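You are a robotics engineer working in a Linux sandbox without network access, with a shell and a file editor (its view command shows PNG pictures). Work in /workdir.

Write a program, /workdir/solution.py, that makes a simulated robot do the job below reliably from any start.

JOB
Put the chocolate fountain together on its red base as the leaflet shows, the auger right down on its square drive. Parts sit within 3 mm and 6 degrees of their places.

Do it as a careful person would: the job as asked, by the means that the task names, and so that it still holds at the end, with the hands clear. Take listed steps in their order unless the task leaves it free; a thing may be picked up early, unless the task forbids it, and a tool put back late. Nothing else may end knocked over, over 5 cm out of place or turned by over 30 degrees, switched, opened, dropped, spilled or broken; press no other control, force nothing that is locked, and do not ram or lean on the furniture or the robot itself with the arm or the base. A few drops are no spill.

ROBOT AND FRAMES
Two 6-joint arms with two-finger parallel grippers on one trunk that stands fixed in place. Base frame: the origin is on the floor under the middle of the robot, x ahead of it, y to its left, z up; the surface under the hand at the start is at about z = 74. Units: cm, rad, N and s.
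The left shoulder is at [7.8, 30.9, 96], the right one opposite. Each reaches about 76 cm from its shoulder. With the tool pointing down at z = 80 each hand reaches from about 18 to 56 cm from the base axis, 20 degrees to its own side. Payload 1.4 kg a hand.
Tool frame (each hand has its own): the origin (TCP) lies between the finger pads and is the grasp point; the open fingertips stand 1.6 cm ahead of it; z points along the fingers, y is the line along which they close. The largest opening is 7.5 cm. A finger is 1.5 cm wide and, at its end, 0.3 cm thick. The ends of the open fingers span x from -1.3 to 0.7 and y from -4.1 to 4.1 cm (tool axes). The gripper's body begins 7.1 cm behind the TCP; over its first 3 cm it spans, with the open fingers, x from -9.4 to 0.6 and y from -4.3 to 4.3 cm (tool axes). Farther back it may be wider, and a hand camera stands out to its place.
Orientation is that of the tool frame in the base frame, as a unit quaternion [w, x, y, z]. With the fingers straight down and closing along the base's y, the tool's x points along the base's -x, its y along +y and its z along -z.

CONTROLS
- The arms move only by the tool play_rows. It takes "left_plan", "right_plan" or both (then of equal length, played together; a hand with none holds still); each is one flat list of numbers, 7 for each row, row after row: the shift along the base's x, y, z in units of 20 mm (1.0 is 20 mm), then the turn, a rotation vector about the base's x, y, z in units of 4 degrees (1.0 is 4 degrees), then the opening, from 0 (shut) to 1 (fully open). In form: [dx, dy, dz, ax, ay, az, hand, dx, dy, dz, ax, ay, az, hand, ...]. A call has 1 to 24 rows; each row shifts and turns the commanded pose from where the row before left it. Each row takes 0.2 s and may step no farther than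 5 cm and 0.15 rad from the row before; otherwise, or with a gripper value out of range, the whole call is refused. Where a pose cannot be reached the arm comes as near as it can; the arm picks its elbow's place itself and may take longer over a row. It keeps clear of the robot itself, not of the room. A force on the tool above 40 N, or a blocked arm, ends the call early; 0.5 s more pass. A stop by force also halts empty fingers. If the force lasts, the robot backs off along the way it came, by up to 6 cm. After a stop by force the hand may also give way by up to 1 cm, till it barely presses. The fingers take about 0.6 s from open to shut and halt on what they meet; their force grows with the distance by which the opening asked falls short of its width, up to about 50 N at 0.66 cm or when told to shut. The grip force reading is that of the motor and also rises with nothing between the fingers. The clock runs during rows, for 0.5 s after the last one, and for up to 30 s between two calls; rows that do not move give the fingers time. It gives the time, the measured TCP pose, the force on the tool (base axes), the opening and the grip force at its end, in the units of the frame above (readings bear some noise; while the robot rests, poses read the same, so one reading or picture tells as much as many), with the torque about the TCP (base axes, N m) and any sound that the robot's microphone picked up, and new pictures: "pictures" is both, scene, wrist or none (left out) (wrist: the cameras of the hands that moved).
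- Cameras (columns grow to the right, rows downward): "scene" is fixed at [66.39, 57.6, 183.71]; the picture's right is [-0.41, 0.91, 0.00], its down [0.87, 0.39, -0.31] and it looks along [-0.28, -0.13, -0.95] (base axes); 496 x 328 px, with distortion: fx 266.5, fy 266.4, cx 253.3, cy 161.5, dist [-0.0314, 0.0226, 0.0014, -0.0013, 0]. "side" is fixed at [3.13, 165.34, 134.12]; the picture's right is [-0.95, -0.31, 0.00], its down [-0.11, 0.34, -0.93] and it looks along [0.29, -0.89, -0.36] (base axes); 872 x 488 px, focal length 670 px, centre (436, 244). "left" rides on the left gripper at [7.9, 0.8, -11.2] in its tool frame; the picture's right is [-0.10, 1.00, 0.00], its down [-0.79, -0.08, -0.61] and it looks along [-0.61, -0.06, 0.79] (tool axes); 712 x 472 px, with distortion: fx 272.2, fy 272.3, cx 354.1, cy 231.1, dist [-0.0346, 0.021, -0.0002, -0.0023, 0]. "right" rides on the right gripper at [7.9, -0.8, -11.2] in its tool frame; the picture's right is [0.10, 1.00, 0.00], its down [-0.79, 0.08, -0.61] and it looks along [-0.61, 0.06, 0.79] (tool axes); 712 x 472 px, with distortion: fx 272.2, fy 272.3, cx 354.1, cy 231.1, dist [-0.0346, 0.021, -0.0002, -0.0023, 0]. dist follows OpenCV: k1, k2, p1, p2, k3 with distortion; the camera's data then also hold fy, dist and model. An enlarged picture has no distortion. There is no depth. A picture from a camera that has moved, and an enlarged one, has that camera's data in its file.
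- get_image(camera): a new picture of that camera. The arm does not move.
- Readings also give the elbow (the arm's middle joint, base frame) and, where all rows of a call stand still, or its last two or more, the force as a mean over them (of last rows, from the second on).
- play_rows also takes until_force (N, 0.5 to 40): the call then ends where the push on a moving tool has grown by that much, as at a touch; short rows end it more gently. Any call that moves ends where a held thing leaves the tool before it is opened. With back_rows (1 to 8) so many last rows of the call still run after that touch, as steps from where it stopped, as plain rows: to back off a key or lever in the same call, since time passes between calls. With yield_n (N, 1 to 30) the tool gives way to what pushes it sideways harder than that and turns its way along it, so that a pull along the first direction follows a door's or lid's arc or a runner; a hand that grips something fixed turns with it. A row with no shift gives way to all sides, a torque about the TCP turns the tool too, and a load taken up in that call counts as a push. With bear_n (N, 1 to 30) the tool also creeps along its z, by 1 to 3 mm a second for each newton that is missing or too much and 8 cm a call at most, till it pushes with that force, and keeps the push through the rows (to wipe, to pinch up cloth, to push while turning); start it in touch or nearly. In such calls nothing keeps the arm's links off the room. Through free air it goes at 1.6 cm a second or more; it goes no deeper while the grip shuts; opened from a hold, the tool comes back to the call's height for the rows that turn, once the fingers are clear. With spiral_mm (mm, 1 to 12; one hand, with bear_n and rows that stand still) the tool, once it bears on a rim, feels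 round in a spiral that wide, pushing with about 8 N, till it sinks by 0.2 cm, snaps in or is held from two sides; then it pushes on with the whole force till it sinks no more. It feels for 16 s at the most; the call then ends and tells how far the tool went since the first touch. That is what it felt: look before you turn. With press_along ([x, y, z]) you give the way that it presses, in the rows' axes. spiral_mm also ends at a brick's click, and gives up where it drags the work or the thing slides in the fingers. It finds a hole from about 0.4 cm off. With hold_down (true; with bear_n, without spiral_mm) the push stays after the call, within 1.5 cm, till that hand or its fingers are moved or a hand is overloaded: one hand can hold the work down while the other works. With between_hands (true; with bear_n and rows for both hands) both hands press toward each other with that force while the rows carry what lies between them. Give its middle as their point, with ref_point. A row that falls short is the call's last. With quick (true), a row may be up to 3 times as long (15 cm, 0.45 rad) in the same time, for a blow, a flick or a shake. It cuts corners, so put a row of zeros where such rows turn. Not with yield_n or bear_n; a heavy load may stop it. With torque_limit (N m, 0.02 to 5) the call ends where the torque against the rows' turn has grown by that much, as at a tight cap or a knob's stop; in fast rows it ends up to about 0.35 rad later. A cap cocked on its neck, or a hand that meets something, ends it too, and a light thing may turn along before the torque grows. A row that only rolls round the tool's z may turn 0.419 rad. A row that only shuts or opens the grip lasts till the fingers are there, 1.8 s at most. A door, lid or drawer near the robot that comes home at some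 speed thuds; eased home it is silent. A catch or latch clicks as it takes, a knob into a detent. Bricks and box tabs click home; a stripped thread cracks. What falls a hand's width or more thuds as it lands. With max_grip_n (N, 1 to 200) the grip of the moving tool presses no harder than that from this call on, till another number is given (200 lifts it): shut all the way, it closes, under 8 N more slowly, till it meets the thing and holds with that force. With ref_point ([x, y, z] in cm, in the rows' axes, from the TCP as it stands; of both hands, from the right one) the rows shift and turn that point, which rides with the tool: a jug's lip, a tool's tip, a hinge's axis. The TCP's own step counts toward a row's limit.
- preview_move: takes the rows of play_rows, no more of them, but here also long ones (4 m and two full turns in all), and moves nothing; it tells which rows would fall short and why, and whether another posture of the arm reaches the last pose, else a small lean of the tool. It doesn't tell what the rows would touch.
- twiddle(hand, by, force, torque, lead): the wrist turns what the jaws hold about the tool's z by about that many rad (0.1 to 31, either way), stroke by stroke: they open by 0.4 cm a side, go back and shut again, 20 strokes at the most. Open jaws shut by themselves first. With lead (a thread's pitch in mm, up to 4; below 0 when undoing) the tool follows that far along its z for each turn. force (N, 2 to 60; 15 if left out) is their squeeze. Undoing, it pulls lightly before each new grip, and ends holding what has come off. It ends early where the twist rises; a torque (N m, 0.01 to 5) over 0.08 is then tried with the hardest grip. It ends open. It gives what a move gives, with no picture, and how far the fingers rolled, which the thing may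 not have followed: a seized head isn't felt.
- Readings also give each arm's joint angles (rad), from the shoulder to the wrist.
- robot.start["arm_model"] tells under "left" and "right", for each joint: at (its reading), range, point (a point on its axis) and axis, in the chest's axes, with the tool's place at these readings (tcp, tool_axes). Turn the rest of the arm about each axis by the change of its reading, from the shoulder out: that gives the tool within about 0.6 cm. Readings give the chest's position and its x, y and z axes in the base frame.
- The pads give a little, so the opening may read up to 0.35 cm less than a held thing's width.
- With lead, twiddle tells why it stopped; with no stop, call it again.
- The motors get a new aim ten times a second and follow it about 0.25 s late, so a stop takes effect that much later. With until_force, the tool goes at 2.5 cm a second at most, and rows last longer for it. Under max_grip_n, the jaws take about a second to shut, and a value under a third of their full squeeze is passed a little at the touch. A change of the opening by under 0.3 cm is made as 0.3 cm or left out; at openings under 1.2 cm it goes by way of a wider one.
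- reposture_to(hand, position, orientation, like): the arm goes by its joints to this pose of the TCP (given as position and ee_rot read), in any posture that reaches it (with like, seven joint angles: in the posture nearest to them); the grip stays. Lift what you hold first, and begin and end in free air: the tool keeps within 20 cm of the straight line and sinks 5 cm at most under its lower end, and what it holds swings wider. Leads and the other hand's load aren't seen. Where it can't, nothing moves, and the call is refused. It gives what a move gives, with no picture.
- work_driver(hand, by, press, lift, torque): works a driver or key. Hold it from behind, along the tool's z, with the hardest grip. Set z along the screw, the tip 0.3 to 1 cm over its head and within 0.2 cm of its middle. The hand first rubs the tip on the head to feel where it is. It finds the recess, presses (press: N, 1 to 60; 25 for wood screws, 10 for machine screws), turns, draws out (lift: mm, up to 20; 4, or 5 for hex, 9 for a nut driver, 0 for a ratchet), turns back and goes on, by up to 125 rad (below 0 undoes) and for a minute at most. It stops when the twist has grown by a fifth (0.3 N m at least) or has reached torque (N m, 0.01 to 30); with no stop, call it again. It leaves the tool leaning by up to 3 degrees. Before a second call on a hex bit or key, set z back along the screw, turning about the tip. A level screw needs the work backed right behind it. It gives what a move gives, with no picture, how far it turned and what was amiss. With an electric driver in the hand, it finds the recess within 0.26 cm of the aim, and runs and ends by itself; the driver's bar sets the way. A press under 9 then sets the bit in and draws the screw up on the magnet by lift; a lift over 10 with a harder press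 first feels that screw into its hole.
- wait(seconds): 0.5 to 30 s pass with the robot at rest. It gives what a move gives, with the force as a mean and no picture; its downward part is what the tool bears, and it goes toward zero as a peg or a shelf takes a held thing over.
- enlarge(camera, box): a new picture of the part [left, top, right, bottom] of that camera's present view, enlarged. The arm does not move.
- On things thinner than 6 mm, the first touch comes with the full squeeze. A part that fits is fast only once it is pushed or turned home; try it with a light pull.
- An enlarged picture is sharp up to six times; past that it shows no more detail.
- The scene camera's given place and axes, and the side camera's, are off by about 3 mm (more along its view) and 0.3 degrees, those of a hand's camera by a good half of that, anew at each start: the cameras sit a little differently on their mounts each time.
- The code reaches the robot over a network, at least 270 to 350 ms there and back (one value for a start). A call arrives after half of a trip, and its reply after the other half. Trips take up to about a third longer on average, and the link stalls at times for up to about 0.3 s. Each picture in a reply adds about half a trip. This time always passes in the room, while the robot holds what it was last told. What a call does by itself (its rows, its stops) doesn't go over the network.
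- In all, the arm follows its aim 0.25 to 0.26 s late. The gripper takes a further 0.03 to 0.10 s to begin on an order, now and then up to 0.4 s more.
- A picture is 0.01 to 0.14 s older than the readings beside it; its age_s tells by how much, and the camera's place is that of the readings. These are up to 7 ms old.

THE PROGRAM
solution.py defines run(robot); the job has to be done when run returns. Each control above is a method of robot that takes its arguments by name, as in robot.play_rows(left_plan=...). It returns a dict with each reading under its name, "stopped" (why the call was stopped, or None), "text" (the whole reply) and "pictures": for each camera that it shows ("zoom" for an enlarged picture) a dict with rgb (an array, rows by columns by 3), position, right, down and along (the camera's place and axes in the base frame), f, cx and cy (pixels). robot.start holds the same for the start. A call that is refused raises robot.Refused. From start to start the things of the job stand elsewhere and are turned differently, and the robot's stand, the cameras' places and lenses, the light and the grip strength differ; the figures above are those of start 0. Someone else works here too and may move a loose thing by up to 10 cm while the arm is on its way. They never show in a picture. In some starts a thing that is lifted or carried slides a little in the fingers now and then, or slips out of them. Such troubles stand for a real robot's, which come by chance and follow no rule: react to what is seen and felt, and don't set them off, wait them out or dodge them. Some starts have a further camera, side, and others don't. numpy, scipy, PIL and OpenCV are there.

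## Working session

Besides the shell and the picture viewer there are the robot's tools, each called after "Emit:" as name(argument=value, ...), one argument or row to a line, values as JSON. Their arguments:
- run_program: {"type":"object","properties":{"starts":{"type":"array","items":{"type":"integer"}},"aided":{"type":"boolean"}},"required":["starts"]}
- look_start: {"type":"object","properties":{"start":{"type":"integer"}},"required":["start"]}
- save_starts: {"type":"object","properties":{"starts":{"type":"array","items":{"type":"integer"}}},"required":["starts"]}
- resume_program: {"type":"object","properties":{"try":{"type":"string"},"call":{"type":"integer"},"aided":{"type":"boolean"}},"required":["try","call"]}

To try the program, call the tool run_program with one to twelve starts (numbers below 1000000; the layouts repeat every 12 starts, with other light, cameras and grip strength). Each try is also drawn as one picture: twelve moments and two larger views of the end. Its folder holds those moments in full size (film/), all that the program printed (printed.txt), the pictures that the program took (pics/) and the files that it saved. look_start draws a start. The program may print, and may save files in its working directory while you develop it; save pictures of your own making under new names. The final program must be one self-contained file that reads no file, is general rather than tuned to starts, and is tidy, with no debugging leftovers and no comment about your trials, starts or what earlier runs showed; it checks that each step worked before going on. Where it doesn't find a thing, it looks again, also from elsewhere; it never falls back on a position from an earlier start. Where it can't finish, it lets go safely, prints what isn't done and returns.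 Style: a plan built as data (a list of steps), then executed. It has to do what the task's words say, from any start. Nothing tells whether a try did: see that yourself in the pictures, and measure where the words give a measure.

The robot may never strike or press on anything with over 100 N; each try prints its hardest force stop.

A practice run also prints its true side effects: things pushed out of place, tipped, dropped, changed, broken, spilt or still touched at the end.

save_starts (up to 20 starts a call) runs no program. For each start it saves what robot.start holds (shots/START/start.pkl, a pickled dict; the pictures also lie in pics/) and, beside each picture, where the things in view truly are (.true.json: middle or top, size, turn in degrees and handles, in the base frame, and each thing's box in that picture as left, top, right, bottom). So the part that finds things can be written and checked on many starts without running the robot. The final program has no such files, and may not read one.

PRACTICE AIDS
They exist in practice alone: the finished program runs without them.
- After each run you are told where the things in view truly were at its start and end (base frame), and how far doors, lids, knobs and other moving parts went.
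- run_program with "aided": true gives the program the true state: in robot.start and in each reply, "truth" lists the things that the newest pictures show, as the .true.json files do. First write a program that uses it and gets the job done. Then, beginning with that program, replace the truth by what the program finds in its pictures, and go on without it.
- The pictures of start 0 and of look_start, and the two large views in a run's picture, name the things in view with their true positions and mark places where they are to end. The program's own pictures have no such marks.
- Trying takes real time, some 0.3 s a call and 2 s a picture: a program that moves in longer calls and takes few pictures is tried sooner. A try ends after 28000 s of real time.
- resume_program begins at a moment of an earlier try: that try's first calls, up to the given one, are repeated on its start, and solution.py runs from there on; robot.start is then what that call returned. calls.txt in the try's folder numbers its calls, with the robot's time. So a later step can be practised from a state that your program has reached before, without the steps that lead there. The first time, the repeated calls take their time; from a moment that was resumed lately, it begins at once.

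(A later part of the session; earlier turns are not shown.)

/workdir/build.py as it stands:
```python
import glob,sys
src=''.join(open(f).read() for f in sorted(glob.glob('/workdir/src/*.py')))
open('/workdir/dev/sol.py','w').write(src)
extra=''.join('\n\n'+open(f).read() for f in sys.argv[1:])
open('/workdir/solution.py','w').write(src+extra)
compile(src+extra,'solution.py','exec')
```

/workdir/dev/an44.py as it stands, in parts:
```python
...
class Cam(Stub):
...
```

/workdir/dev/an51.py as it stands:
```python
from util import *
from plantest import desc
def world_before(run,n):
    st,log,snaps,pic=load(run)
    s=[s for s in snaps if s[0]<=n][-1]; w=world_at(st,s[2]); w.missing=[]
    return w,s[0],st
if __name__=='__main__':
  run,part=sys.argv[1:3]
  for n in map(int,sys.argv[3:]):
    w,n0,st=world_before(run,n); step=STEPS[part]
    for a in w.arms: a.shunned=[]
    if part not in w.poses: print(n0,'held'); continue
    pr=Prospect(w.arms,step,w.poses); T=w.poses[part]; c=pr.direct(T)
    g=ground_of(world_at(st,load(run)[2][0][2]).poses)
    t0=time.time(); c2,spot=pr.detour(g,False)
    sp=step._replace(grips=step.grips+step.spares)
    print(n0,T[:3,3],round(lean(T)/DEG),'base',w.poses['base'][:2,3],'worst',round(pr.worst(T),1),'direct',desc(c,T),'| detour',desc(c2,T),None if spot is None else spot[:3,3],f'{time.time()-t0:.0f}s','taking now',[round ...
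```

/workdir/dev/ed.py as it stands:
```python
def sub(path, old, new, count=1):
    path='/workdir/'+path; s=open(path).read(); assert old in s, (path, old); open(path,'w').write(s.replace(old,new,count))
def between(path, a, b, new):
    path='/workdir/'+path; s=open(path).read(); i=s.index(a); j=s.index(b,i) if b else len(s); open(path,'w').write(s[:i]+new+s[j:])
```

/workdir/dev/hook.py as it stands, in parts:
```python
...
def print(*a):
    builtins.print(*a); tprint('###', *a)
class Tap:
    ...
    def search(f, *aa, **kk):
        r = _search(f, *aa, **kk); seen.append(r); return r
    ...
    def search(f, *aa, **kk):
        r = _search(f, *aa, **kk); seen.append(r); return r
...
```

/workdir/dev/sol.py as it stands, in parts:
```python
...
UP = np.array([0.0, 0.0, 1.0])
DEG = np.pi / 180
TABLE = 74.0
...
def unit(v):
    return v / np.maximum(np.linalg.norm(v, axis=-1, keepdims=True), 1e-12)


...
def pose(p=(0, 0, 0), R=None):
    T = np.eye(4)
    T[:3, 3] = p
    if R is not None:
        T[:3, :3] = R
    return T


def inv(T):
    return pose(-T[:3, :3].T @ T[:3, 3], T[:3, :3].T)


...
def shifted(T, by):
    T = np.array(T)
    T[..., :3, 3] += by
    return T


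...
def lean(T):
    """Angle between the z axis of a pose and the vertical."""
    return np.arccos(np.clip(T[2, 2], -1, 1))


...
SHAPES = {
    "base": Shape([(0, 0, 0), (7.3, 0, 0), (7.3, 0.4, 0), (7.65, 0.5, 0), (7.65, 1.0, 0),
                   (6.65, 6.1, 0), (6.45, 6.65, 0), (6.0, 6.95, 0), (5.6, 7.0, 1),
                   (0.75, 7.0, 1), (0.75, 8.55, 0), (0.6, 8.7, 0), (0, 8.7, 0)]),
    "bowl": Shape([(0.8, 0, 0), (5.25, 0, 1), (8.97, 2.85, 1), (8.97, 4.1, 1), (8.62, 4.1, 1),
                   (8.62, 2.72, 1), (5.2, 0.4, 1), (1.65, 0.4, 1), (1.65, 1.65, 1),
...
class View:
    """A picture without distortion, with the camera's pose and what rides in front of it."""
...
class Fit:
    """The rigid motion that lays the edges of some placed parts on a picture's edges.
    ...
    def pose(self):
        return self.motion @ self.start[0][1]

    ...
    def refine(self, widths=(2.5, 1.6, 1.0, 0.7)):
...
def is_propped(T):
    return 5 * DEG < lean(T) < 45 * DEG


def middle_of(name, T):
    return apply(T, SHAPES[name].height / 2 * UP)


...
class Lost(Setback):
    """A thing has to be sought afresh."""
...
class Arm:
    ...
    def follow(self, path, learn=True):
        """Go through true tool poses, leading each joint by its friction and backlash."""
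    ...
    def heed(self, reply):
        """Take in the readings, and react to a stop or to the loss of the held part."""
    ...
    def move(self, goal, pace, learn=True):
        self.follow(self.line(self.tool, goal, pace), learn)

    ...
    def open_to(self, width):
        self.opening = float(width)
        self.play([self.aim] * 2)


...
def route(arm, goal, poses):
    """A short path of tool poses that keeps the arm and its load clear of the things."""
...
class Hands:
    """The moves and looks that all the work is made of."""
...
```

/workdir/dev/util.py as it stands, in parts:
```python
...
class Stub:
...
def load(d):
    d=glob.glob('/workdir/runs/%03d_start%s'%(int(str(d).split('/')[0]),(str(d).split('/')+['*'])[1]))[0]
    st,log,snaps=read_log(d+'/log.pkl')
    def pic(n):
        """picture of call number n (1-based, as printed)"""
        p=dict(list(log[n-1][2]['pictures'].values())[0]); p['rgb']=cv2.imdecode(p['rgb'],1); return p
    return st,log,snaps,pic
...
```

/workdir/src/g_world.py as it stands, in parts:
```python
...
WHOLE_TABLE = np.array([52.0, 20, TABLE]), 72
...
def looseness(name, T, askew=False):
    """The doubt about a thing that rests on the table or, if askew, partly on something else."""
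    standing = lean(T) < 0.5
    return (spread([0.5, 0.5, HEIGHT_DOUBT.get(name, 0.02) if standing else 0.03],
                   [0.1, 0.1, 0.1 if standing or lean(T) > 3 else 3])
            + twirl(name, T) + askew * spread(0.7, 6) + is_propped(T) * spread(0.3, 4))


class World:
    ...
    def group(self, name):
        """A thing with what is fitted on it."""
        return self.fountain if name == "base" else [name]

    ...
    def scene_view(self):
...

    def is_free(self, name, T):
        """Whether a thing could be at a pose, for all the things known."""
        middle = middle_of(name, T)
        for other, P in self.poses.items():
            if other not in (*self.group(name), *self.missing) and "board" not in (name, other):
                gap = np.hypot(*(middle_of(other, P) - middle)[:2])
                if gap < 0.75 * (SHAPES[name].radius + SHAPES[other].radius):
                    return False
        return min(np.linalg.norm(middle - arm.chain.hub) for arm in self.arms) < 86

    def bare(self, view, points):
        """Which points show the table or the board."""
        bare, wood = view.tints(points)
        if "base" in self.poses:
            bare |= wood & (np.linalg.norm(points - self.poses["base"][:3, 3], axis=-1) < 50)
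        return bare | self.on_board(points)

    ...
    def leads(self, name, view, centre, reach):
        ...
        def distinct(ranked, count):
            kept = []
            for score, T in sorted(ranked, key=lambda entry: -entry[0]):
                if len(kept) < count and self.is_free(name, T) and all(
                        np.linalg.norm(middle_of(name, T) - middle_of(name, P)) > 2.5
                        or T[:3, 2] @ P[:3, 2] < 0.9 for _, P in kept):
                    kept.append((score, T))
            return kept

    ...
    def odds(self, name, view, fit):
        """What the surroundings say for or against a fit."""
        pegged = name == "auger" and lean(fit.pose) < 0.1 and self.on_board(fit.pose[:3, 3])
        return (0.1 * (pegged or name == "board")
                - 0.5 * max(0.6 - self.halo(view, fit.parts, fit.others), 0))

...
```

```bash
cd /workdir; PYTHONPATH=dev python3 - <<'E'
from ed import *
between('src/g_world.py','''    def is_free(self, name, T):''','''    def bare(self, view, points):''','''    def may_rest(self, name, T):
        """Whether a thing could be at a pose, for all the things known."""
        middle = middle_of(name, T)
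        gaps = {other: np.hypot(*(middle_of(other, P) - middle)[:2])
                / (SHAPES[name].radius + SHAPES[other].radius) for other, P in self.poses.items()
                if other not in (*self.group(name), *self.missing)}
        if min(np.linalg.norm(middle - arm.chain.hub) for arm in self.arms) > 86:
            return False
        if is_propped(T):
            return 0.4 < min(gaps.values(), default=1) < 1
        return all(gap > 0.75 or "board" in (name, other) for other, gap in gaps.items())

''')
sub('src/g_world.py','self.is_free(name, T)','self.may_rest(name, T)')
E
sed -n '/def may_rest/,/def on_board/p' src/g_world.py; grep -n is_free src/*.py dev/hook.py; python3 build.py dev/hook.py; cat > dev/an70.py <<'E'
from an44 import *
from an51 import world_before
run,name,n=sys.argv[1],sys.argv[2],int(sys.argv[3])
w,n0,st=world_before(run,n); st,log,snaps,pic=load(run); r=Cam(st); r.p=pic(n); w.robot=r
last=[l[2] for l in log[:n] if 'left_position' in l[2]][-1]
for a in w.arms: a.load=None; a.heed({**last,"stopped":None})
v=w.scene_view(); w.missing=[name]; print([(t['name'],t['centre'],t['tilt']) for t in log[n-1][2]['truth']])
c=np.array([59,-5,74.])
for place in ((c,14),WHOLE_TABLE):
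  t0=time.time()
  for leads in w.leads(name,v,*place):
    print([(middle_of(name,f.pose).round(1).tolist(),round(lean(f.pose)/DEG),round(f.refine().merit,2)) for f in leads],round(time.time()-t0,1))
    if place[1]==14: keep=leads
close=View(pic(n+1)); close.pose,close.riders=v.pose,v.riders
for l in keep:
    f=Fit(close,l.parts,looseness(name,l.pose),l.others).search(); print(middle_of(name,f.pose),lean(f.pose)/DEG,f.merit,f.count,w.odds(name,v,f))
E
cd dev; python3 an70.py 25/114 small 350
```

```text
    def may_rest(self, name, T):
        """Whether a thing could be at a pose, for all the things known."""
        middle = middle_of(name, T)
        gaps = {other: np.hypot(*(middle_of(other, P) - middle)[:2])
                / (SHAPES[name].radius + SHAPES[other].radius) for other, P in self.poses.items()
                if other not in (*self.group(name), *self.missing)}
        if min(np.linalg.norm(middle - arm.chain.hub) for arm in self.arms) > 86:
            return False
        if is_propped(T):
            return 0.4 < min(gaps.values(), default=1) < 1
        return all(gap > 0.75 or "board" in (name, other) for other, gap in gaps.items())

    def bare(self, view, points):
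        """Which points show the table or the board."""
        bare, wood = view.tints(points)
        if "base" in self.poses:
            bare |= wood & (np.linalg.norm(points - self.poses["base"][:3, 3], axis=-1) < 50)
        return bare | self.on_board(points)

    def on_board(self, points):
[('fountain base', [51.9, 10.7, 79.1], 0), ('fountain bowl', [51.7, 11.0, 83.1], 0), ('fountain auger', [51.7, 11.0, 91.0], 0), ('fountain tower', [51.8, 11.0, 89.1], 0), ('large fountain tier', [51.8, 11.1, 86.9], 0), ('middle fountain tier', [51.8, 11.0, 90.1], 0), ('small fountain tier', [60.5, -3.7, 77.0], 20), ('fountain crown', [56.8, -9.0, 75.3], 0), ('leaflet', [-1.5, -93.2, 87.3], 0)]
[([60.4, -4.5, 75.6], 0, np.float64(0.56)), ([61.4, 0.4, 75.6], 0, np.float64(0.33)), ([73.0, -16.8, 75.6], 0, np.float64(0.3)), ([55.9, 0.9, 75.6], 0, np.float64(0.24)), ([49.8, -0.9, 75.6], 0, np.float64(0.22))] 0.7
[([60.2, -4.0, 77.4], 22, np.float64(0.67)), ([60.2, -3.6, 76.4], 12, np.float64(0.62)), ([58.4, -5.8, 77.1], 25, np.float64(0.55)), ([57.8, -2.8, 77.1], 28, np.float64(0.51)), ([58.4, -6.7, 76.5], 8, np.float64(0.48))] 1.6
[([60.4, -4.3, 75.6], 0, np.float64(0.56)), ([34.7, 1.2, 75.6], 0, np.float64(0.45)), ([81.1, -11.9, 75.6], 0, np.float64(0.45)), ([55.1, -4.2, 75.6], 0, np.float64(0.42)), ([25.1, -7.5, 75.6], 0, np.float64(0.34))] 1.0
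[([60.1, -4.0, 77.3], 23, np.float64(0.66)), ([59.9, -3.3, 77.2], 20, np.float64(0.57)), ([60.1, -3.8, 77.3], 20, np.float64(0.55)), ([58.3, -5.8, 77.2], 25, np.float64(0.54)), ([57.8, -2.6, 77.1], 29, np.float64(0.56))] 5.6
[59.9  -3.83 77.51] 20.178198910377247 0.8711629232645933 454 0.0
[60.31 -3.71 76.61] 9.792462602593371 0.32857174125423044 427 0.0
[58.27 -5.77 77.23] 26.23120865663783 0.3132228198315532 433 0.0
[57.9  -3.06 77.  ] 33.16998574643649 0.2935634067644199 384 0.0
[58.25 -6.68 76.56] 7.671309255919084 0.2666232287157372 432 0.0
```

```bash
cd /workdir; cat > dev/props.py <<'E'

# ---- injected drops onto neighbours
_rng = np.random.default_rng()
_DROP = {n for n, p in dict(bowl=.5, large=.6, middle=.7, small=.8, crown=.4).items() if _rng.random() < p}
_travel = Hands.travel
def travel(self, arm, goal):
    if arm.load in _DROP:
        name = arm.load; _DROP.discard(name); T = arm.held
        near = sorted((np.hypot(*(middle_of(n, self.poses[n]) - T[:3, 3])[:2]), n) for n in self.world.loose if n not in ('base', 'tower', 'auger'))
        for dist, n in near[:2]:
            c = middle_of(n, self.poses[n]); way = unit((T[:3, 3] - c) * [1, 1, 0])
            r = SHAPES[n].radius if n != 'board' else 3.5
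            p = c + way * _rng.uniform(.6, .9) * (r + SHAPES[name].radius); p[2] = TABLE + SHAPES[n].height + _rng.uniform(2.5, 6)
            if dist > 22: continue
            try: path = route(arm, pose(p, T[:3, :3]) @ inv(arm.hold), self.poses)
            except Setback: continue
            self.parked.pop(arm, None); arm.follow(path); arm.load = None; arm.open_to(7.5); arm.move(shifted(arm.tool, 3 * UP), 1.5)
            print('INJECTED drop', name, 'on', n, self.world.robot.n, np.round(p, 1).tolist())
            raise Lost(name, pose(p))
    return _travel(self, arm, goal)
Hands.travel = travel
E
python3 build.py dev/hook.py dev/props.py
```

```text
(no output)
```

Emit:
run_program(
  starts=[120,121,122,123,124,125,126,127,129,130,131,212],
  aided=true,
)

```text
start 120: the program ran to its end; ended at 1672 s after 1271 calls; force stops 0; side effects: none; picture: runs/026_start120/film.png
truly, at the start (base frame, cm): fountain base middle [38.1, 51.8, 79.1], turned -83.0 degrees; fountain bowl middle [35.5, 72.9, 76.1], turned -176.0 degrees; fountain auger middle [27.3, 23.1, 83.2], turned -87.0 degrees; fountain tower middle [22.8, 52.8, 81.7], turned -172.0 degrees; large fountain tier middle [40.7, 34.6, 75.6], turned -90.0 degrees; middle fountain tier middle [48.8, 14.4, 75.6], turned -132.0 degrees; small fountain tier middle [58.2, 49.8, 75.6], turned -110.0 degrees; fountain crown middle [52.2, 83.7, 75.3], turned -61.0 degrees; peg board middle [27.0, 28.1, 75.1], turned -87.0 degrees
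truly, at the end (base frame, cm): fountain base middle [38.1, 51.8, 79.1], turned -83.0 degrees; fountain bowl middle [38.5, 51.9, 83.1], turned 159.0 degrees; fountain auger middle [38.5, 51.9, 91.0], turned 8.0 degrees; fountain tower middle [38.5, 51.9, 89.1], turned 123.0 degrees; large fountain tier middle [38.5, 51.9, 86.9], turned -25.0 degrees; middle fountain tier middle [38.5, 51.9, 90.1], turned -82.0 degrees; small fountain tier middle [38.5, 51.9, 93.1], turned -89.0 degrees; fountain crown middle [42.4, 53.6, 83.7], turned -74.0 degrees; press barrel middle [28.5, -66.0, 79.0], turned -90.0 degrees
INJECTED drop crown on bowl 49 [43.1, 77.8, 83.6]
bowl: the crown is not where it was
large: the crown is not where it was
INJECTED drop large on board 461 [33.1, 30.9, 79.0]
large: the large is not where it was
INJECTED drop small on crown 634 [74.3, 48.2, 80.2]
small: the small is not where it was
crown: the crown cannot be taken as it seems to lie
crown: the crown cannot be taken as it seems to lie
crown: the crown is not where it was
crown: the crown is out of reach for that grasp
crown: the crown cannot be taken as it seems to lie
crown: the crown cannot be taken as it seems to lie
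crown: the crown cannot be taken as it seems to lie
crown: the crown is not where it was
crown: the crown is not where it was
crown: the crown cannot be taken as it seems to lie
crown: the crown cannot be taken as it seems to lie
crown: the crown cannot be taken as it seems to lie
Not fitted: crown (too many setbacks)
real 3228s calls 1271 cpu 345 {'play_rows': 1252, 'get_image': 273, 'enlarge': 1090, 'wait': 202}

start 121: the program ran to its end; ended at 519 s after 310 calls; force stops 0; side effects: none; picture: runs/026_start121/film.png
truly, at the start (base frame, cm): fountain base middle [39.4, 45.4, 79.1], turned -92.0 degrees; fountain bowl middle [30.4, 72.4, 76.1], turned -60.0 degrees; fountain auger middle [29.4, 15.2, 83.2], turned -85.0 degrees; fountain tower middle [26.4, 44.2, 81.7], turned -3.0 degrees; large fountain tier middle [47.8, 27.0, 75.6], turned -76.0 degrees; middle fountain tier middle [43.0, 4.1, 75.6], turned 27.0 degrees; small fountain tier middle [52.1, 60.4, 75.6], turned -82.0 degrees; fountain crown middle [54.1, 41.2, 75.3], turned 168.0 degrees; peg board middle [28.9, 20.1, 75.1], turned -85.0 degrees
truly, at the end (base frame, cm): fountain base middle [39.4, 45.4, 79.1], turned -92.0 degrees; fountain bowl middle [39.9, 45.4, 83.1], turned -95.0 degrees; fountain auger middle [39.9, 45.4, 91.0], turned -2.0 degrees; fountain tower middle [39.9, 45.4, 89.1], turned -43.0 degrees; large fountain tier middle [40.0, 45.4, 86.9], turned -114.0 degrees; middle fountain tier middle [31.9, 16.3, 76.6], turned 24.0 degrees; small fountain tier middle [52.1, 60.4, 75.6], turned -82.0 degrees; fountain crown middle [53.9, 41.3, 75.3], turned 168.0 degrees; press barrel middle [28.5, -71.0, 79.0], turned -90.0 degrees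; barrel seal middle [28.5, -49.0, 74.2], turned -90.0 degrees
INJECTED drop large on crown 200 [50.8, 34.6, 81.4]
large: the large is not where it was
INJECTED drop middle on board 286 [32.2, 16.0, 78.0]
middle: the middle is not where it was
middle: the middle cannot be taken as it seems to lie
middle: the middle cannot be taken as it seems to lie
middle: the middle cannot be taken as it seems to lie
middle: the middle cannot be taken as it seems to lie
middle: the middle cannot be taken as it seems to lie
middle: the middle cannot be taken as it seems to lie
middle: the middle cannot be taken as it seems to lie
middle: the middle cannot be taken as it seems to lie
middle: the middle cannot be taken as it seems to lie
middle: the middle cannot be taken as it seems to lie
middle: the middle cannot be taken as it seems to lie
Not fitted: middle, small, crown (too many setbacks)
real 1050s calls 310 cpu 116 {'play_rows': 519, 'get_image': 161, 'enlarge': 96, 'wait': 102}

start 122: the program ran to its end; ended at 818 s after 476 calls; force stops 0; side effects: none; picture: runs/026_start122/film.png
truly, at the start (base frame, cm): fountain base middle [48.0, 9.7, 79.1], turned -132.0 degrees; fountain bowl middle [64.5, 26.2, 76.1], turned 38.0 degrees; fountain auger middle [22.9, -8.3, 83.2], turned -146.0 degrees; fountain tower middle [29.9, -6.7, 82.7], turned -142.0 degrees; large fountain tier middle [55.5, -18.7, 75.6], turned 54.0 degrees; middle fountain tier middle [36.3, -24.3, 75.6], turned -126.0 degrees; small fountain tier middle [64.1, -6.4, 75.6], turned -42.0 degrees; fountain crown middle [76.1, 10.3, 75.3], turned 43.0 degrees; peg board middle [27.0, -5.4, 75.1], turned -146.0 degrees
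truly, at the end (base frame, cm): fountain base middle [48.0, 9.7, 79.1], turned -132.0 degrees; fountain bowl middle [48.3, 9.4, 83.1], turned 14.0 degrees; fountain auger middle [48.4, 9.5, 91.0], turned -132.0 degrees; fountain tower middle [48.4, 9.4, 89.1], turned -107.0 degrees; large fountain tier middle [48.4, 9.5, 86.9], turned 108.0 degrees; middle fountain tier middle [48.5, 9.4, 90.1], turned -91.0 degrees; small fountain tier middle [48.4, 9.4, 93.1], turned 11.0 degrees; fountain crown middle [48.4, 9.5, 97.1], turned 80.0 degrees; star die middle [-18.0, -66.8, 77.1], turned -135.0 degrees; leaflet middle [-1.5, -93.2, 87.3], turned -135.0 degrees; barrel seal middle [-21.6, -54.8, 74.2], turned -135.0 degrees; parts block middle [-21.6, -70.4, 75.5], turned -135.0 degrees
INJECTED drop small on crown 372 [54.6, -6.3, 81.6]
small: the small is not where it was
real 1427s calls 476 cpu 85 {'play_rows': 783, 'get_image': 241, 'enlarge': 81, 'wait': 185}

start 123: the program ran to its end; ended at 794 s after 474 calls; force stops 0; side effects: none; picture: runs/026_start123/film.png
truly, at the start (base frame, cm): fountain base middle [51.5, 6.5, 79.1], turned -137.0 degrees; fountain bowl middle [66.6, 25.4, 76.1], turned -53.0 degrees; fountain auger middle [25.8, -5.8, 83.2], turned -138.0 degrees; fountain tower middle [43.3, 17.0, 81.7], turned -29.0 degrees; large fountain tier middle [41.3, -15.1, 75.6], turned -130.0 degrees; middle fountain tier middle [34.6, -35.8, 75.6], turned -20.0 degrees; small fountain tier middle [66.3, -7.0, 75.6], turned 131.0 degrees; fountain crown middle [72.9, 3.8, 75.3], turned 77.0 degrees; peg board middle [29.5, -2.5, 75.1], turned -138.0 degrees
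truly, at the end (base frame, cm): fountain base middle [51.5, 6.5, 79.1], turned -137.0 degrees; fountain bowl middle [51.8, 6.2, 83.1], turned -74.0 degrees; fountain auger middle [51.8, 6.2, 91.0], turned -140.0 degrees; fountain tower middle [51.8, 6.2, 89.1], turned -35.0 degrees; large fountain tier middle [51.9, 6.3, 86.9], turned -110.0 degrees; middle fountain tier middle [51.9, 6.3, 90.1], turned 60.0 degrees; small fountain tier middle [51.8, 6.2, 93.1], turned 151.0 degrees; fountain crown middle [51.9, 6.2, 97.1], turned 38.0 degrees; leaflet middle [-1.5, -93.2, 87.3], turned -135.0 degrees
real 1434s calls 474 cpu 85 {'play_rows': 803, 'get_image': 251, 'enlarge': 52, 'wait': 184}

start 124: the program ran to its end; ended at 747 s after 467 calls; force stops 0; side effects: none; picture: runs/026_start124/film.png
truly, at the start (base frame, cm): fountain base middle [37.8, 45.4, 79.1], turned -86.0 degrees; fountain bowl middle [32.5, 70.1, 76.1], turned -86.0 degrees; fountain auger middle [29.2, 16.7, 83.2], turned -90.0 degrees; fountain tower middle [30.1, 22.1, 82.7], turned -106.0 degrees; large fountain tier middle [42.0, 28.0, 75.6], turned -91.0 degrees; middle fountain tier middle [56.9, 10.4, 75.6], turned 120.0 degrees; small fountain tier middle [57.9, 55.4, 75.6], turned -106.0 degrees; fountain crown middle [58.5, 71.1, 75.3], turned 85.0 degrees; peg board middle [29.2, 21.7, 75.1], turned -90.0 degrees
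truly, at the end (base frame, cm): fountain base middle [37.8, 45.4, 79.1], turned -86.0 degrees; fountain bowl middle [38.3, 45.4, 83.1], turned -120.0 degrees; fountain auger middle [38.3, 45.4, 91.0], turned 3.0 degrees; fountain tower middle [38.3, 45.4, 89.1], turned -31.0 degrees; large fountain tier middle [38.4, 45.4, 86.9], turned -61.0 degrees; middle fountain tier middle [38.3, 45.5, 90.1], turned 170.0 degrees; small fountain tier middle [38.3, 45.4, 93.1], turned -86.0 degrees; fountain crown middle [38.3, 45.4, 97.1], turned 70.0 degrees; press barrel middle [28.5, -71.0, 79.0], turned -90.0 degrees
INJECTED drop large on board 202 [36.6, 25.5, 79.9]
large: the large is not where it was
INJECTED drop small on crown 344 [58.3, 65.6, 80.7]
small: the small is not where it was
real 1352s calls 467 cpu 83 {'play_rows': 751, 'get_image': 243, 'enlarge': 56, 'wait': 176}

start 125: the program ran to its end; ended at 633 s after 397 calls; force stops 0; side effects: none; picture: runs/026_start125/film.png
truly, at the start (base frame, cm): fountain base middle [51.1, 6.6, 79.1], turned -137.0 degrees; fountain bowl middle [64.0, 25.0, 76.1], turned -135.0 degrees; fountain auger middle [25.0, -8.8, 83.2], turned -144.0 degrees; fountain tower middle [37.3, 11.7, 81.7], turned -160.0 degrees; large fountain tier middle [49.6, -18.9, 75.6], turned -144.0 degrees; middle fountain tier middle [30.4, -26.8, 75.6], turned -23.0 degrees; small fountain tier middle [71.6, 8.7, 75.6], turned 52.0 degrees; fountain crown middle [59.9, -4.0, 75.3], turned -38.0 degrees; peg board middle [29.0, -5.9, 75.1], turned -144.0 degrees
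truly, at the end (base frame, cm): fountain base middle [51.1, 6.6, 79.1], turned -137.0 degrees; fountain bowl middle [51.4, 6.3, 83.1], turned -164.0 degrees; fountain auger middle [51.4, 6.3, 91.0], turned -135.0 degrees; fountain tower middle [51.4, 6.4, 89.1], turned -152.0 degrees; large fountain tier middle [51.4, 6.3, 86.9], turned -114.0 degrees; middle fountain tier middle [51.3, 6.4, 90.1], turned 33.0 degrees; small fountain tier middle [64.0, 0.9, 75.6], turned 53.0 degrees; fountain crown middle [50.8, -13.8, 75.3], turned -98.0 degrees; star die middle [-18.0, -66.8, 77.1], turned -135.0 degrees; barrel seal middle [-21.6, -54.8, 74.2], turned -135.0 degrees
INJECTED drop middle on board 250 [28.5, -14.1, 77.5]
middle: the middle is not where it was
INJECTED drop small on crown 328 [63.2, -0.7, 81.3]
small: the small is not where it was
small: the small is out of reach for that grasp
small: the small cannot be taken as it seems to lie
small: the small cannot be taken as it seems to lie
small: the small cannot be taken as it seems to lie
small: the small cannot be taken as it seems to lie
small: the small cannot be taken as it seems to lie
small: the small cannot be taken as it seems to lie
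small: the small cannot be taken as it seems to lie
small: the small cannot be taken as it seems to lie
small: the small cannot be taken as it seems to lie
small: the small cannot be taken as it seems to lie
Not fitted: small, crown (too many setbacks)
real 1137s calls 397 cpu 71 {'play_rows': 614, 'get_image': 218, 'enlarge': 52, 'wait': 141}

start 126: the program ran to its end; ended at 1067 s after 628 calls; force stops 0; side effects: none; picture: runs/026_start126/film.png
truly, at the start (base frame, cm): fountain base middle [51.9, 10.7, 79.1], turned 39.0 degrees; fountain bowl middle [67.6, 28.7, 76.1], turned -38.0 degrees; fountain auger middle [27.9, -6.1, 83.2], turned -137.0 degrees; fountain tower middle [35.1, 4.7, 82.7], turned 51.0 degrees; large fountain tier middle [46.0, -13.8, 75.6], turned 53.0 degrees; middle fountain tier middle [32.3, -24.1, 75.6], turned -140.0 degrees; small fountain tier middle [66.8, -5.7, 75.6], turned -74.0 degrees; fountain crown middle [77.7, 12.2, 75.3], turned 136.0 degrees; peg board middle [31.6, -2.6, 75.1], turned -137.0 degrees
truly, at the end (base frame, cm): fountain base middle [51.9, 10.7, 79.1], turned 39.0 degrees; fountain bowl middle [51.7, 11.1, 83.1], turned -64.0 degrees; fountain auger middle [51.7, 11.1, 91.0], turned -142.0 degrees; fountain tower middle [51.8, 11.1, 89.1], turned 71.0 degrees; large fountain tier middle [51.8, 11.1, 86.9], turned 87.0 degrees; middle fountain tier middle [51.8, 11.1, 90.1], turned -72.0 degrees; small fountain tier middle [51.8, 11.1, 93.1], turned -113.0 degrees; fountain crown middle [51.8, 11.1, 97.1], turned 124.0 degrees; leaflet middle [-1.5, -93.2, 87.3], turned -135.0 degrees; parts block middle [-21.6, -70.4, 75.5], turned -135.0 degrees
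bowl: the crown is out of reach for that grasp
   STOPPED 77 stopped in row 5 (left hand): the held thing left the tool; the comman
bowl: the bowl is not where it was
   STOPPED 103 stopped in row 9 (left hand): the held thing left the tool; the comman
bowl: the bowl is not where it was
INJECTED drop large on crown 302 [50.6, -9.4, 82.7]
large: the large is not where it was
   STOPPED 401 stopped in row 6 (left hand): the held thing left the tool; the comman
middle: the middle is not where it was
middle: the middle has been moved
   STOPPED 507 stopped in row 7 (right hand): the held thing left the tool; the comma
small: the small is not where it was
real 1834s calls 628 cpu 104 {'play_rows': 1108, 'get_image': 290, 'enlarge': 66, 'wait': 225}

start 127: the program ran to its end; ended at 691 s after 423 calls; force stops 0; side effects: none; picture: runs/026_start127/film.png
truly, at the start (base frame, cm): fountain base middle [50.8, 9.1, 79.1], turned -153.0 degrees; fountain bowl middle [65.5, 29.1, 76.1], turned 169.0 degrees; fountain auger middle [25.7, -5.8, 83.2], turned -132.0 degrees; fountain tower middle [36.5, -10.5, 81.7], turned -136.0 degrees; large fountain tier middle [46.0, -18.9, 75.6], turned -39.0 degrees; middle fountain tier middle [31.0, -32.0, 75.6], turned -162.0 degrees; small fountain tier middle [69.0, -0.3, 75.6], turned -9.0 degrees; fountain crown middle [79.7, 19.5, 75.3], turned 136.0 degrees; peg board middle [29.1, -2.1, 75.1], turned -132.0 degrees
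truly, at the end (base frame, cm): fountain base middle [50.8, 9.1, 79.1], turned -153.0 degrees; fountain bowl middle [51.1, 8.7, 83.1], turned 144.0 degrees; fountain auger middle [51.0, 8.7, 91.0], turned -64.0 degrees; fountain tower middle [51.1, 8.6, 89.1], turned -110.0 degrees; large fountain tier middle [51.1, 8.6, 86.9], turned -14.0 degrees; middle fountain tier middle [51.1, 8.6, 90.1], turned -112.0 degrees; small fountain tier middle [51.0, 8.6, 93.1], turned 5.0 degrees; fountain crown middle [85.0, 19.8, 75.3], turned 134.0 degrees; leaflet middle [-1.5, -93.2, 87.3], turned -135.0 degrees; barrel seal middle [-21.6, -54.8, 74.2], turned -135.0 degrees; parts block middle [-21.6, -70.4, 75.5], turned -135.0 degrees
bowl: the bowl cannot be put in its place as it is held
INJECTED drop bowl on crown 50 [72.7, 24.9, 80.7]
bowl: the bowl is not where it was
auger: the crown has been moved
crown: the crown cannot be taken as it seems to lie
crown: the crown cannot be taken as it seems to lie
crown: the crown cannot be taken as it seems to lie
crown: the crown cannot be taken as it seems to lie
crown: the crown cannot be taken as it seems to lie
crown: the crown cannot be taken as it seems to lie
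crown: the crown cannot be taken as it seems to lie
crown: the crown cannot be taken as it seems to lie
crown: the crown cannot be taken as it seems to lie
crown: the crown cannot be taken as it seems to lie
crown: the crown cannot be taken as it seems to lie
crown: the crown cannot be taken as it seems to lie
Not fitted: crown (too many setbacks)
real 1286s calls 423 cpu 89 {'play_rows': 705, 'get_image': 223, 'enlarge': 63, 'wait': 150}

start 129: the program ran to its end; ended at 247 s after 132 calls; force stops 0; side effects: none; picture: runs/026_start129/film.png
truly, at the start (base frame, cm): fountain base middle [40.2, 46.8, 79.1], turned -85.0 degrees; fountain bowl middle [38.3, 78.7, 76.1], turned -77.0 degrees; fountain auger middle [33.2, 16.6, 83.2], turned -91.0 degrees; fountain tower middle [31.0, 23.3, 82.7], turned -71.0 degrees; large fountain tier middle [52.9, 27.9, 75.6], turned -117.0 degrees; middle fountain tier middle [53.1, 9.6, 75.6], turned -76.0 degrees; small fountain tier middle [58.9, 50.2, 75.6], turned -63.0 degrees; fountain crown middle [58.2, 78.1, 75.3], turned 77.0 degrees; peg board middle [33.3, 21.6, 75.1], turned -91.0 degrees
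truly, at the end (base frame, cm): fountain base middle [40.2, 46.8, 79.1], turned -85.0 degrees; fountain bowl middle [40.6, 46.9, 83.1], turned -112.0 degrees; fountain auger middle [33.2, 16.6, 83.2], turned -91.0 degrees; fountain tower middle [31.0, 23.3, 82.7], turned -71.0 degrees; large fountain tier middle [52.9, 27.9, 75.6], turned -117.0 degrees; middle fountain tier middle [53.1, 9.6, 75.6], turned -76.0 degrees; small fountain tier middle [58.9, 50.2, 75.6], turned -63.0 degrees; fountain crown middle [54.6, 75.2, 75.3], turned 61.0 degrees
INJECTED drop crown on bowl 42 [48.8, 78.3, 82.5]
bowl: the crown is not where it was
auger: the left arm finds no free way
auger: the left arm finds no free way
auger: the left arm finds no free way
auger: the left arm finds no free way
auger: the left arm finds no free way
auger: the left arm finds no free way
auger: the left arm finds no free way
auger: the left arm finds no free way
auger: the left arm finds no free way
auger: the left arm finds no free way
auger: the left arm finds no free way
auger: the left arm finds no free way
Not fitted: auger, tower, large, middle, small, crown (too many setbacks)
real 670s calls 132 cpu 158 {'play_rows': 246, 'get_image': 77, 'enlarge': 62, 'wait': 39}

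start 130: the program ran to its end; ended at 1451 s after 1088 calls; force stops 0; side effects: none; picture: runs/026_start130/film.png
truly, at the start (base frame, cm): fountain base middle [51.1, 6.9, 79.1], turned -136.0 degrees; fountain bowl middle [63.6, 27.8, 76.1], turned -84.0 degrees; fountain auger middle [26.9, -7.4, 83.2], turned -160.0 degrees; fountain tower middle [41.0, 17.0, 81.7], turned 178.0 degrees; large fountain tier middle [48.6, -17.8, 75.6], turned 52.0 degrees; middle fountain tier middle [36.9, -30.7, 75.6], turned 127.0 degrees; small fountain tier middle [63.9, -3.8, 75.6], turned 174.0 degrees; fountain crown middle [73.0, 8.0, 75.3], turned -134.0 degrees; peg board middle [31.6, -5.7, 75.1], turned -160.0 degrees
truly, at the end (base frame, cm): fountain base middle [51.1, 6.9, 79.1], turned -136.0 degrees; fountain bowl middle [51.4, 6.5, 83.1], turned -109.0 degrees; fountain auger middle [51.4, 6.6, 91.0], turned -137.0 degrees; fountain tower middle [51.5, 6.5, 89.1], turned 162.0 degrees; large fountain tier middle [51.6, 6.6, 86.9], turned 72.0 degrees; middle fountain tier middle [51.5, 6.5, 90.1], turned 167.0 degrees; small fountain tier middle [51.5, 6.6, 93.1], turned 144.0 degrees; fountain crown middle [81.2, 4.7, 76.3], turned -63.0 degrees; leaflet middle [-1.5, -93.2, 87.3], turned -135.0 degrees; parts block middle [-21.6, -70.4, 75.5], turned -135.0 degrees; barrel seal middle [-21.6, -54.8, 74.2], turned -135.0 degrees
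INJECTED drop crown on small 42 [67.4, 0.3, 80.9]
bowl: the crown is not where it was
   STOPPED 334 stopped in row 5 (left hand): the held thing left the tool; the comman
middle: the middle is not where it was
INJECTED drop small on crown 425 [66.2, -0.3, 80.4]
small: the small is not where it was
small: the crown has been moved
crown: the crown cannot be taken as it seems to lie
crown: the crown cannot be taken as it seems to lie
crown: the crown cannot be taken as it seems to lie
crown: the crown cannot be taken as it seems to lie
crown: the crown cannot be taken as it seems to lie
crown: the crown cannot be taken as it seems to lie
crown: the crown cannot be taken as it seems to lie
crown: the crown cannot be taken as it seems to lie
crown: the crown cannot be taken as it seems to lie
crown: the crown cannot be taken as it seems to lie
crown: the crown cannot be taken as it seems to lie
crown: the crown cannot be taken as it seems to lie
Not fitted: crown (too many setbacks)
real 2584s calls 1088 cpu 255 {'play_rows': 990, 'get_image': 256, 'enlarge': 849, 'wait': 167}

start 131: the program ran to its end; ended at 855 s after 498 calls; force stops 0; side effects: none; picture: runs/026_start131/film.png
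truly, at the start (base frame, cm): fountain base middle [53.6, 8.4, 79.1], turned 137.0 degrees; fountain bowl middle [69.0, 24.9, 76.1], turned -146.0 degrees; fountain auger middle [24.4, -9.0, 83.2], turned -134.0 degrees; fountain tower middle [34.1, 10.3, 81.7], turned -176.0 degrees; large fountain tier middle [51.6, -16.4, 75.6], turned -138.0 degrees; middle fountain tier middle [40.1, -26.7, 75.6], turned -126.0 degrees; small fountain tier middle [64.3, -7.7, 75.6], turned -155.0 degrees; fountain crown middle [71.4, 0.7, 75.3], turned -75.0 degrees; peg board middle [27.9, -5.4, 75.1], turned -134.0 degrees
truly, at the end (base frame, cm): fountain base middle [53.6, 8.4, 79.1], turned 137.0 degrees; fountain bowl middle [53.4, 8.1, 83.1], turned -166.0 degrees; fountain auger middle [53.4, 8.1, 91.0], turned -134.0 degrees; fountain tower middle [53.4, 8.1, 89.1], turned -166.0 degrees; large fountain tier middle [53.5, 8.1, 86.9], turned -124.0 degrees; middle fountain tier middle [53.5, 8.1, 90.1], turned -91.0 degrees; small fountain tier middle [53.5, 8.1, 93.1], turned -122.0 degrees; fountain crown middle [53.4, 8.2, 97.1], turned -76.0 degrees; star die middle [-18.0, -66.8, 77.1], turned -135.0 degrees; parts block middle [-21.6, -70.4, 75.5], turned -135.0 degrees; leaflet middle [-1.5, -93.2, 87.3], turned -135.0 degrees
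INJECTED drop crown on small 49 [68.2, -4.0, 82.4]
bowl: the crown is not where it was
INJECTED drop small on crown 364 [65.8, -6.7, 80.7]
small: the small is not where it was
real 1586s calls 498 cpu 105 {'play_rows': 931, 'get_image': 249, 'enlarge': 57, 'wait': 196}

start 212: the program ran to its end; ended at 948 s after 510 calls; force stops 0; side effects: none; picture: runs/026_start212/film.png
truly, at the start (base frame, cm): fountain base middle [46.9, 8.8, 79.1], turned -134.0 degrees; fountain bowl middle [65.7, 29.3, 76.1], turned 164.0 degrees; fountain auger middle [27.2, -6.2, 83.2], turned -164.0 degrees; fountain tower middle [33.1, -24.3, 76.2], turned 177.0 degrees; large fountain tier middle [54.5, -17.1, 75.6], turned 119.0 degrees; middle fountain tier middle [24.2, -22.1, 75.6], turned 136.0 degrees; small fountain tier middle [68.8, 2.8, 75.6], turned -6.0 degrees; fountain crown middle [79.8, 19.3, 75.3], turned -39.0 degrees; peg board middle [32.0, -4.9, 75.1], turned -164.0 degrees
truly, at the end (base frame, cm): fountain base middle [46.9, 8.8, 79.1], turned -134.0 degrees; fountain bowl middle [47.3, 8.5, 83.1], turned 146.0 degrees; fountain auger middle [47.2, 8.5, 91.0], turned -134.0 degrees; fountain tower middle [47.3, 8.6, 89.1], turned 34.0 degrees; large fountain tier middle [47.4, 8.6, 86.9], turned 150.0 degrees; middle fountain tier middle [47.4, 8.6, 90.1], turned -170.0 degrees; small fountain tier middle [47.3, 8.6, 93.1], turned -6.0 degrees; fountain crown middle [47.4, 8.6, 97.1], turned -35.0 degrees; leaflet middle [-1.5, -93.2, 87.3], turned -135.0 degrees; parts block middle [-21.6, -70.4, 75.5], turned -135.0 degrees
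bowl: the crown is out of reach for that grasp
bowl: the bowl has been moved
real 1704s calls 510 cpu 158 {'play_rows': 974, 'get_image': 238, 'enlarge': 74, 'wait': 185}
```

```bash
cd /workdir; grep -v "carry\|glance" runs/026_start129/trace.txt | cut -c1-260 | sed -n 10,70p
```

```text
  hunt 14 tower True 7.3s [(54, 75, 0.25), (31, 23, 0.81)] err[0.17, -0.0, -0.27] tilt 0.1/0
  hunt 15 crown True 3.3s [(58, 78, 0.85)] err[0.24, -0.01, 0.05] tilt 0.0/0
take 15 t=18 crown left t38 c8.3 w0.65
  look 19 l w7.5 [43.7, 69.4, 91.0] corr [-0.03, 0.0, -0.08] 3.78deg bowl:0.87/343 small:0.82/136 crown:0.74/132
  look 23 l w7.5 [50.1, 63.2, 91.3] corr [0.16, -0.21, 0.06] 0.30deg bowl:0.84/427 crown:0.77/133
  look 29 l w2.16 [53.3, 74.9, 81.4] corr [0.12, 0.1, 0.17] 0.07deg bowl:0.83/276 crown:0.79/225
  look 32 l w2.16 [55.0, 76.0, 78.5] corr [0.1, -0.13, -0.17] 0.28deg bowl:0.70/240 crown:0.81/250
  look 35 l w2.16 [55.9, 76.6, 77.1] corr [0.09, -0.0, -0.07] 0.06deg crown:0.80/259 bowl:0.66/200
  look 39 l w0.56 [55.8, 76.4, 79.0] corr [0.07, 0.02, 0.05] 0.12deg crown:0.79/224 bowl:0.71/188
      held crown off seat [27.18, 54.53, -19.65] moved [0.17, 0.04, 0.28] 4.7deg err[0.29, -0.02, 0.01] tilt 3.6/4 | err[0.18, 0.04, 0.01]
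set_down 39 t=73 left [47.0, 66.0, 74.0]
### INJECTED drop crown on bowl 42 [48.8, 78.3, 82.5]
### bowl: the crown is not where it was
park 42 t=80 left 95
park 44 t=87 right 95
  hunt 51 crown True 15.2s [(53, 75, 0.57), (55, 76, 0.38), (35, 69, 0.12), (45, 88, 0.1), (51, 81, 0.15), (54, 75, 0.84)] err[0.24, 0.07, 0.06] tilt 180.0/180
take 51 t=87 bowl left t38 c1.6 w3.3
  look 56 l w5.46 [38.1, 77.9, 82.6] corr [0.07, -0.04, 0.16] 0.24deg bowl:0.82/509 crown:0.85/99
  look 59 l w5.46 [38.1, 77.6, 78.0] corr [0.12, -0.2, -0.08] 0.17deg bowl:0.76/531 crown:0.81/80
  look 62 l w5.46 [38.4, 78.3, 76.3] corr [0.03, 0.05, 0.02] 0.02deg bowl:0.76/531 crown:0.77/58
  look 66 l w3.14 [37.9, 77.8, 77.6] corr [0.01, 0.01, 0.01] 0.05deg bowl:0.75/507 crown:0.84/30
      held bowl off seat [-2.78, 31.12, -5.84] moved [-0.07, -0.2, -0.08] 0.3deg err[0.25, 0.05, 0.02] tilt 2.1/2 | err[0.18, 0.04, 0.01]
seat 66 t=117 left bowl
  look 70 l w3.14 [30.9, 42.4, 89.8] corr [-0.13, 0.05, -0.16] 0.22deg bowl:0.76/508 large:0.93/118 board:0.95/39 middle:0.90/30
      held bowl off seat [-9.61, -4.44, 6.37] moved [-0.0, -0.0, 0.0] 0.0deg err[0.2, 0.04, 0.03] tilt 0.7/1 | err[0.18, 0.04, 0.01]
chase 72 t=129 tower scene 
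  hunt 82 tower False 28.8s [(30, 24, 0.18), (31, 23, 0.58), (29, 16, 0.19), (30, 20, 0.25), (35, 25, 0.17), (31, 33, 0.22), (26, 27, 0.28), (23, 29, 0.33), (23, 24, 0.18), (40, 30, 0.22)] 
thread 82 t=129 left bowl  10.0 0.13
  look 84 l w3.14 [40.0, 46.5, 87.1] corr [0.06, 0.02, -0.01] 0.17deg bowl:0.74/511 large:0.91/216 base:0.87/131
      held bowl off seat [-0.63, -0.35, 3.71] moved [-0.01, -0.0, -0.0] 0.0deg err[0.26, 0.03, -0.03] tilt 2.2/2 | err[0.21, 0.02, 0.01]
  look 91 l w3.14 [40.7, 46.8, 88.1] corr [-0.0, -0.03, 0.0] 0.07deg bowl:0.75/511 large:0.91/201 base:0.90/143
      held bowl off seat [0.13, 0.06, 4.7] moved [-0.0, -0.0, -0.0] 0.0deg err[0.22, 0.01, -0.04] tilt 0.2/0 | err[0.19, 0.03, 0.01]
  look 97 l w3.14 [40.5, 46.8, 85.9] corr [-0.04, -0.03, -0.04] 0.07deg bowl:0.74/511 large:0.90/203 base:0.86/130
      held bowl off seat [-0.11, 0.01, 2.51] moved [-0.0, -0.0, -0.0] 0.0deg err[0.2, 0.06, -0.03] tilt 0.3/0 | err[0.19, 0.03, 0.01]
home 97 t=156 left bowl 
  look 102 l w3.14 [40.6, 46.8, 83.4] corr [0.03, 0.04, 0.03] 0.03deg bowl:0.73/513 large:0.87/160 base:0.90/84
      held bowl off seat [0.04, 0.06, -0.01] moved [0.0, -0.0, -0.0] 0.1deg err[0.25, 0.01, -0.05] tilt 0.1/0 | err[0.2, 0.02, 0.01]
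inspect 105 t=170 left bowl
  look 107 l w5.52 [40.4, 46.7, 90.3] corr [0.04, 0.0, 0.06] 0.14deg bowl:0.82/477 large:0.91/149 crown:0.76/56
take 107 t=171 crown left t124 c14.1 w4.1
  look 112 l w6.33 [52.9, 74.1, 83.7] corr [-0.16, 0.15, -0.01] 0.15deg crown:0.86/172
  look 115 l w6.33 [53.6, 74.7, 79.6] corr [0.04, -0.03, 0.01] 0.12deg crown:0.76/195
  look 121 l w6.33 [53.6, 74.5, 76.6] corr [-0.02, -0.07, -0.06] 0.07deg crown:0.75/154
  look 125 l w3.98 [53.7, 74.4, 78.6] corr [0.0, -0.01, 0.0] 0.01deg crown:0.82/123
      held crown off seat [23.36, 51.8, -17.21] moved [0.06, 0.02, -0.19] 0.3deg err[0.13, 0.01, 0.05] tilt 179.9/179 | err[0.23, 0.02, -0.05]
set_down 125 t=199 left [42.86, 69.66, 76.0]
### auger: the left arm finds no free way
put_away 125 t=199 left
set_down 125 t=199 left [42.86, 69.66, 76.0]
### auger: the left arm finds no free way
put_away 125 t=199 left
set_down 125 t=199 left [42.86, 69.66, 76.0]
### auger: the left arm finds no free way
put_away 125 t=199 left
set_down 125 t=199 left [42.86, 69.66, 76.0]
### auger: the left arm finds no free way
put_away 125 t=199 left
set_down 125 t=199 left [42.86, 69.66, 76.0]
### auger: the left arm finds no free way
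put_away 125 t=199 left
set_down 125 t=199 left [42.86, 69.66, 76.0]
```

```bash
cd /workdir; grep -v "carry\|glance" runs/026_start121/trace.txt | cut -c1-260 | sed -n '/INJECTED drop middle/,$p' | head -20; echo; grep -v "carry\|glance" runs/026_start125/trace.txt | cut -c1-260 | sed -n '/INJECTED drop small/,$p' | head -30
```

```text
### INJECTED drop middle on board 286 [32.2, 16.0, 78.0]
### middle: the middle is not where it was
park 286 t=491 left 95
park 288 t=498 right 95
  hunt 290 middle True 2.5s [(32, 16, 0.78)] err[0.13, -0.56, -0.99] tilt 0.1/0
### middle: the middle cannot be taken as it seems to lie
park 290 t=498 left 95
park 290 t=498 right 95
  hunt 292 middle True 2.7s [(32, 16, 0.78)] err[0.13, -0.56, -0.99] tilt 0.1/0
### middle: the middle cannot be taken as it seems to lie
park 292 t=498 left 95
park 292 t=498 right 95
  hunt 294 middle True 2.4s [(32, 16, 0.79)] err[0.13, -0.57, -0.99] tilt 0.1/0
### middle: the middle cannot be taken as it seems to lie
park 294 t=498 left 95
park 294 t=498 right 95
  hunt 296 middle True 2.6s [(32, 16, 0.78)] err[0.13, -0.56, -0.99] tilt 0.1/0
### middle: the middle cannot be taken as it seems to lie
park 296 t=498 left 95
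park 296 t=498 right 95

### INJECTED drop small on crown 328 [63.2, -0.7, 81.3]
### small: the small is not where it was
park 328 t=521 left 95
park 331 t=535 right 95
  hunt 333 small True 1.9s [(63, 0, 0.89)] err[-0.82, -1.22, 0.0] tilt 0.1/0
take 333 t=535 small right t60 c5.0 w4.1
  look 338 r w7.5 [42.5, -4.5, 99.0] corr [-1.09, -0.75, 0.42] 2.66deg bowl:0.67/324 middle:0.86/238 large:0.89/146 crown:0.69/122 tower:0.79/57 small:0.88/35
  look 342 r w7.5 [51.6, -9.4, 93.7] corr [-0.03, -0.13, -0.24] 0.55deg bowl:0.71/380 middle:0.87/166 large:0.89/156 crown:0.67/153 small:0.79/141 tower:0.83/31
  look 347 r w6.3 [60.7, -3.2, 81.9] corr [-0.58, -0.59, -0.21] 0.55deg crown:0.79/332 small:0.72/245 base:0.82/100 bowl:0.63/120 middle:0.84/44
### small: the small is out of reach for that grasp
take 349 t=567 crown right t48 c4.0 w5.4
  look 355 r w7.5 [58.1, -6.7, 81.2] corr [-0.13, 0.16, -0.02] 0.18deg crown:0.78/275 small:0.72/202 bowl:0.61/187 base:0.78/93 board:0.84/20 large:0.78/33
  look 358 r w7.5 [59.2, -6.3, 79.0] corr [0.14, -0.03, 0.07] 0.16deg crown:0.72/283 small:0.79/184 bowl:0.61/173 base:0.79/75
  look 362 r w7.5 [59.1, -5.8, 76.9] corr [-0.07, -0.06, -0.01] 0.15deg crown:0.71/306 small:0.86/160 bowl:0.66/76 base:0.80/47
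  look 366 r w5.23 [59.0, -5.8, 78.9] corr [-0.04, -0.01, 0.02] 0.13deg crown:0.75/283 small:0.87/135 bowl:0.57/151 base:0.74/59
      held crown off seat [8.51, -10.37, -19.62] moved [0.01, -0.04, 0.01] 0.7deg err[-0.71, -1.21, -0.04] tilt 1.6/1 | err[-0.78, -1.28, 0.02]
set_down 366 t=590 right [50.0, -15.0, 74.0]
  look 370 r w5.23 [49.0, -15.2, 79.5] corr [-0.51, -0.16, 0.22] 0.32deg crown:0.75/282 middle:0.91/89 base:0.89/102 small:0.90/74 bowl:0.71/115 large:0.73/48
      held crown off seat [-1.0, -20.21, -19.02] moved [0.0, -0.03, -0.0] 0.5deg err[-0.65, -1.26, -0.04] tilt 0.1/0 | err[-0.8, -1.27, 0.02]
lower 370 t=596 right [50.0, -15.0, 74.0]
  look 377 r w7.5 [48.2, -15.7, 82.6] corr [-0.07, -0.01, 0.05] 0.09deg crown:0.77/265 small:0.84/143 large:0.72/112 base:0.78/94 middle:0.88/89 bowl:0.53/84 tower:0.00/0
### small: the small cannot be taken as it seems to lie
park 377 t=608 left 95
park 377 t=608 right 95
  hunt 381 small True 1.8s [(63, 0, 0.88)] err[-0.79, -1.12, 0.0] tilt 0.1/0
### small: the small cannot be taken as it seems to lie
park 381 t=618 left 95
park 381 t=618 right 95
  hunt 383 small True 2.0s [(63, 0, 0.87)] err[-0.79, -1.12, 0.0] tilt 0.1/0
### small: the small cannot be taken as it seems to lie
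```

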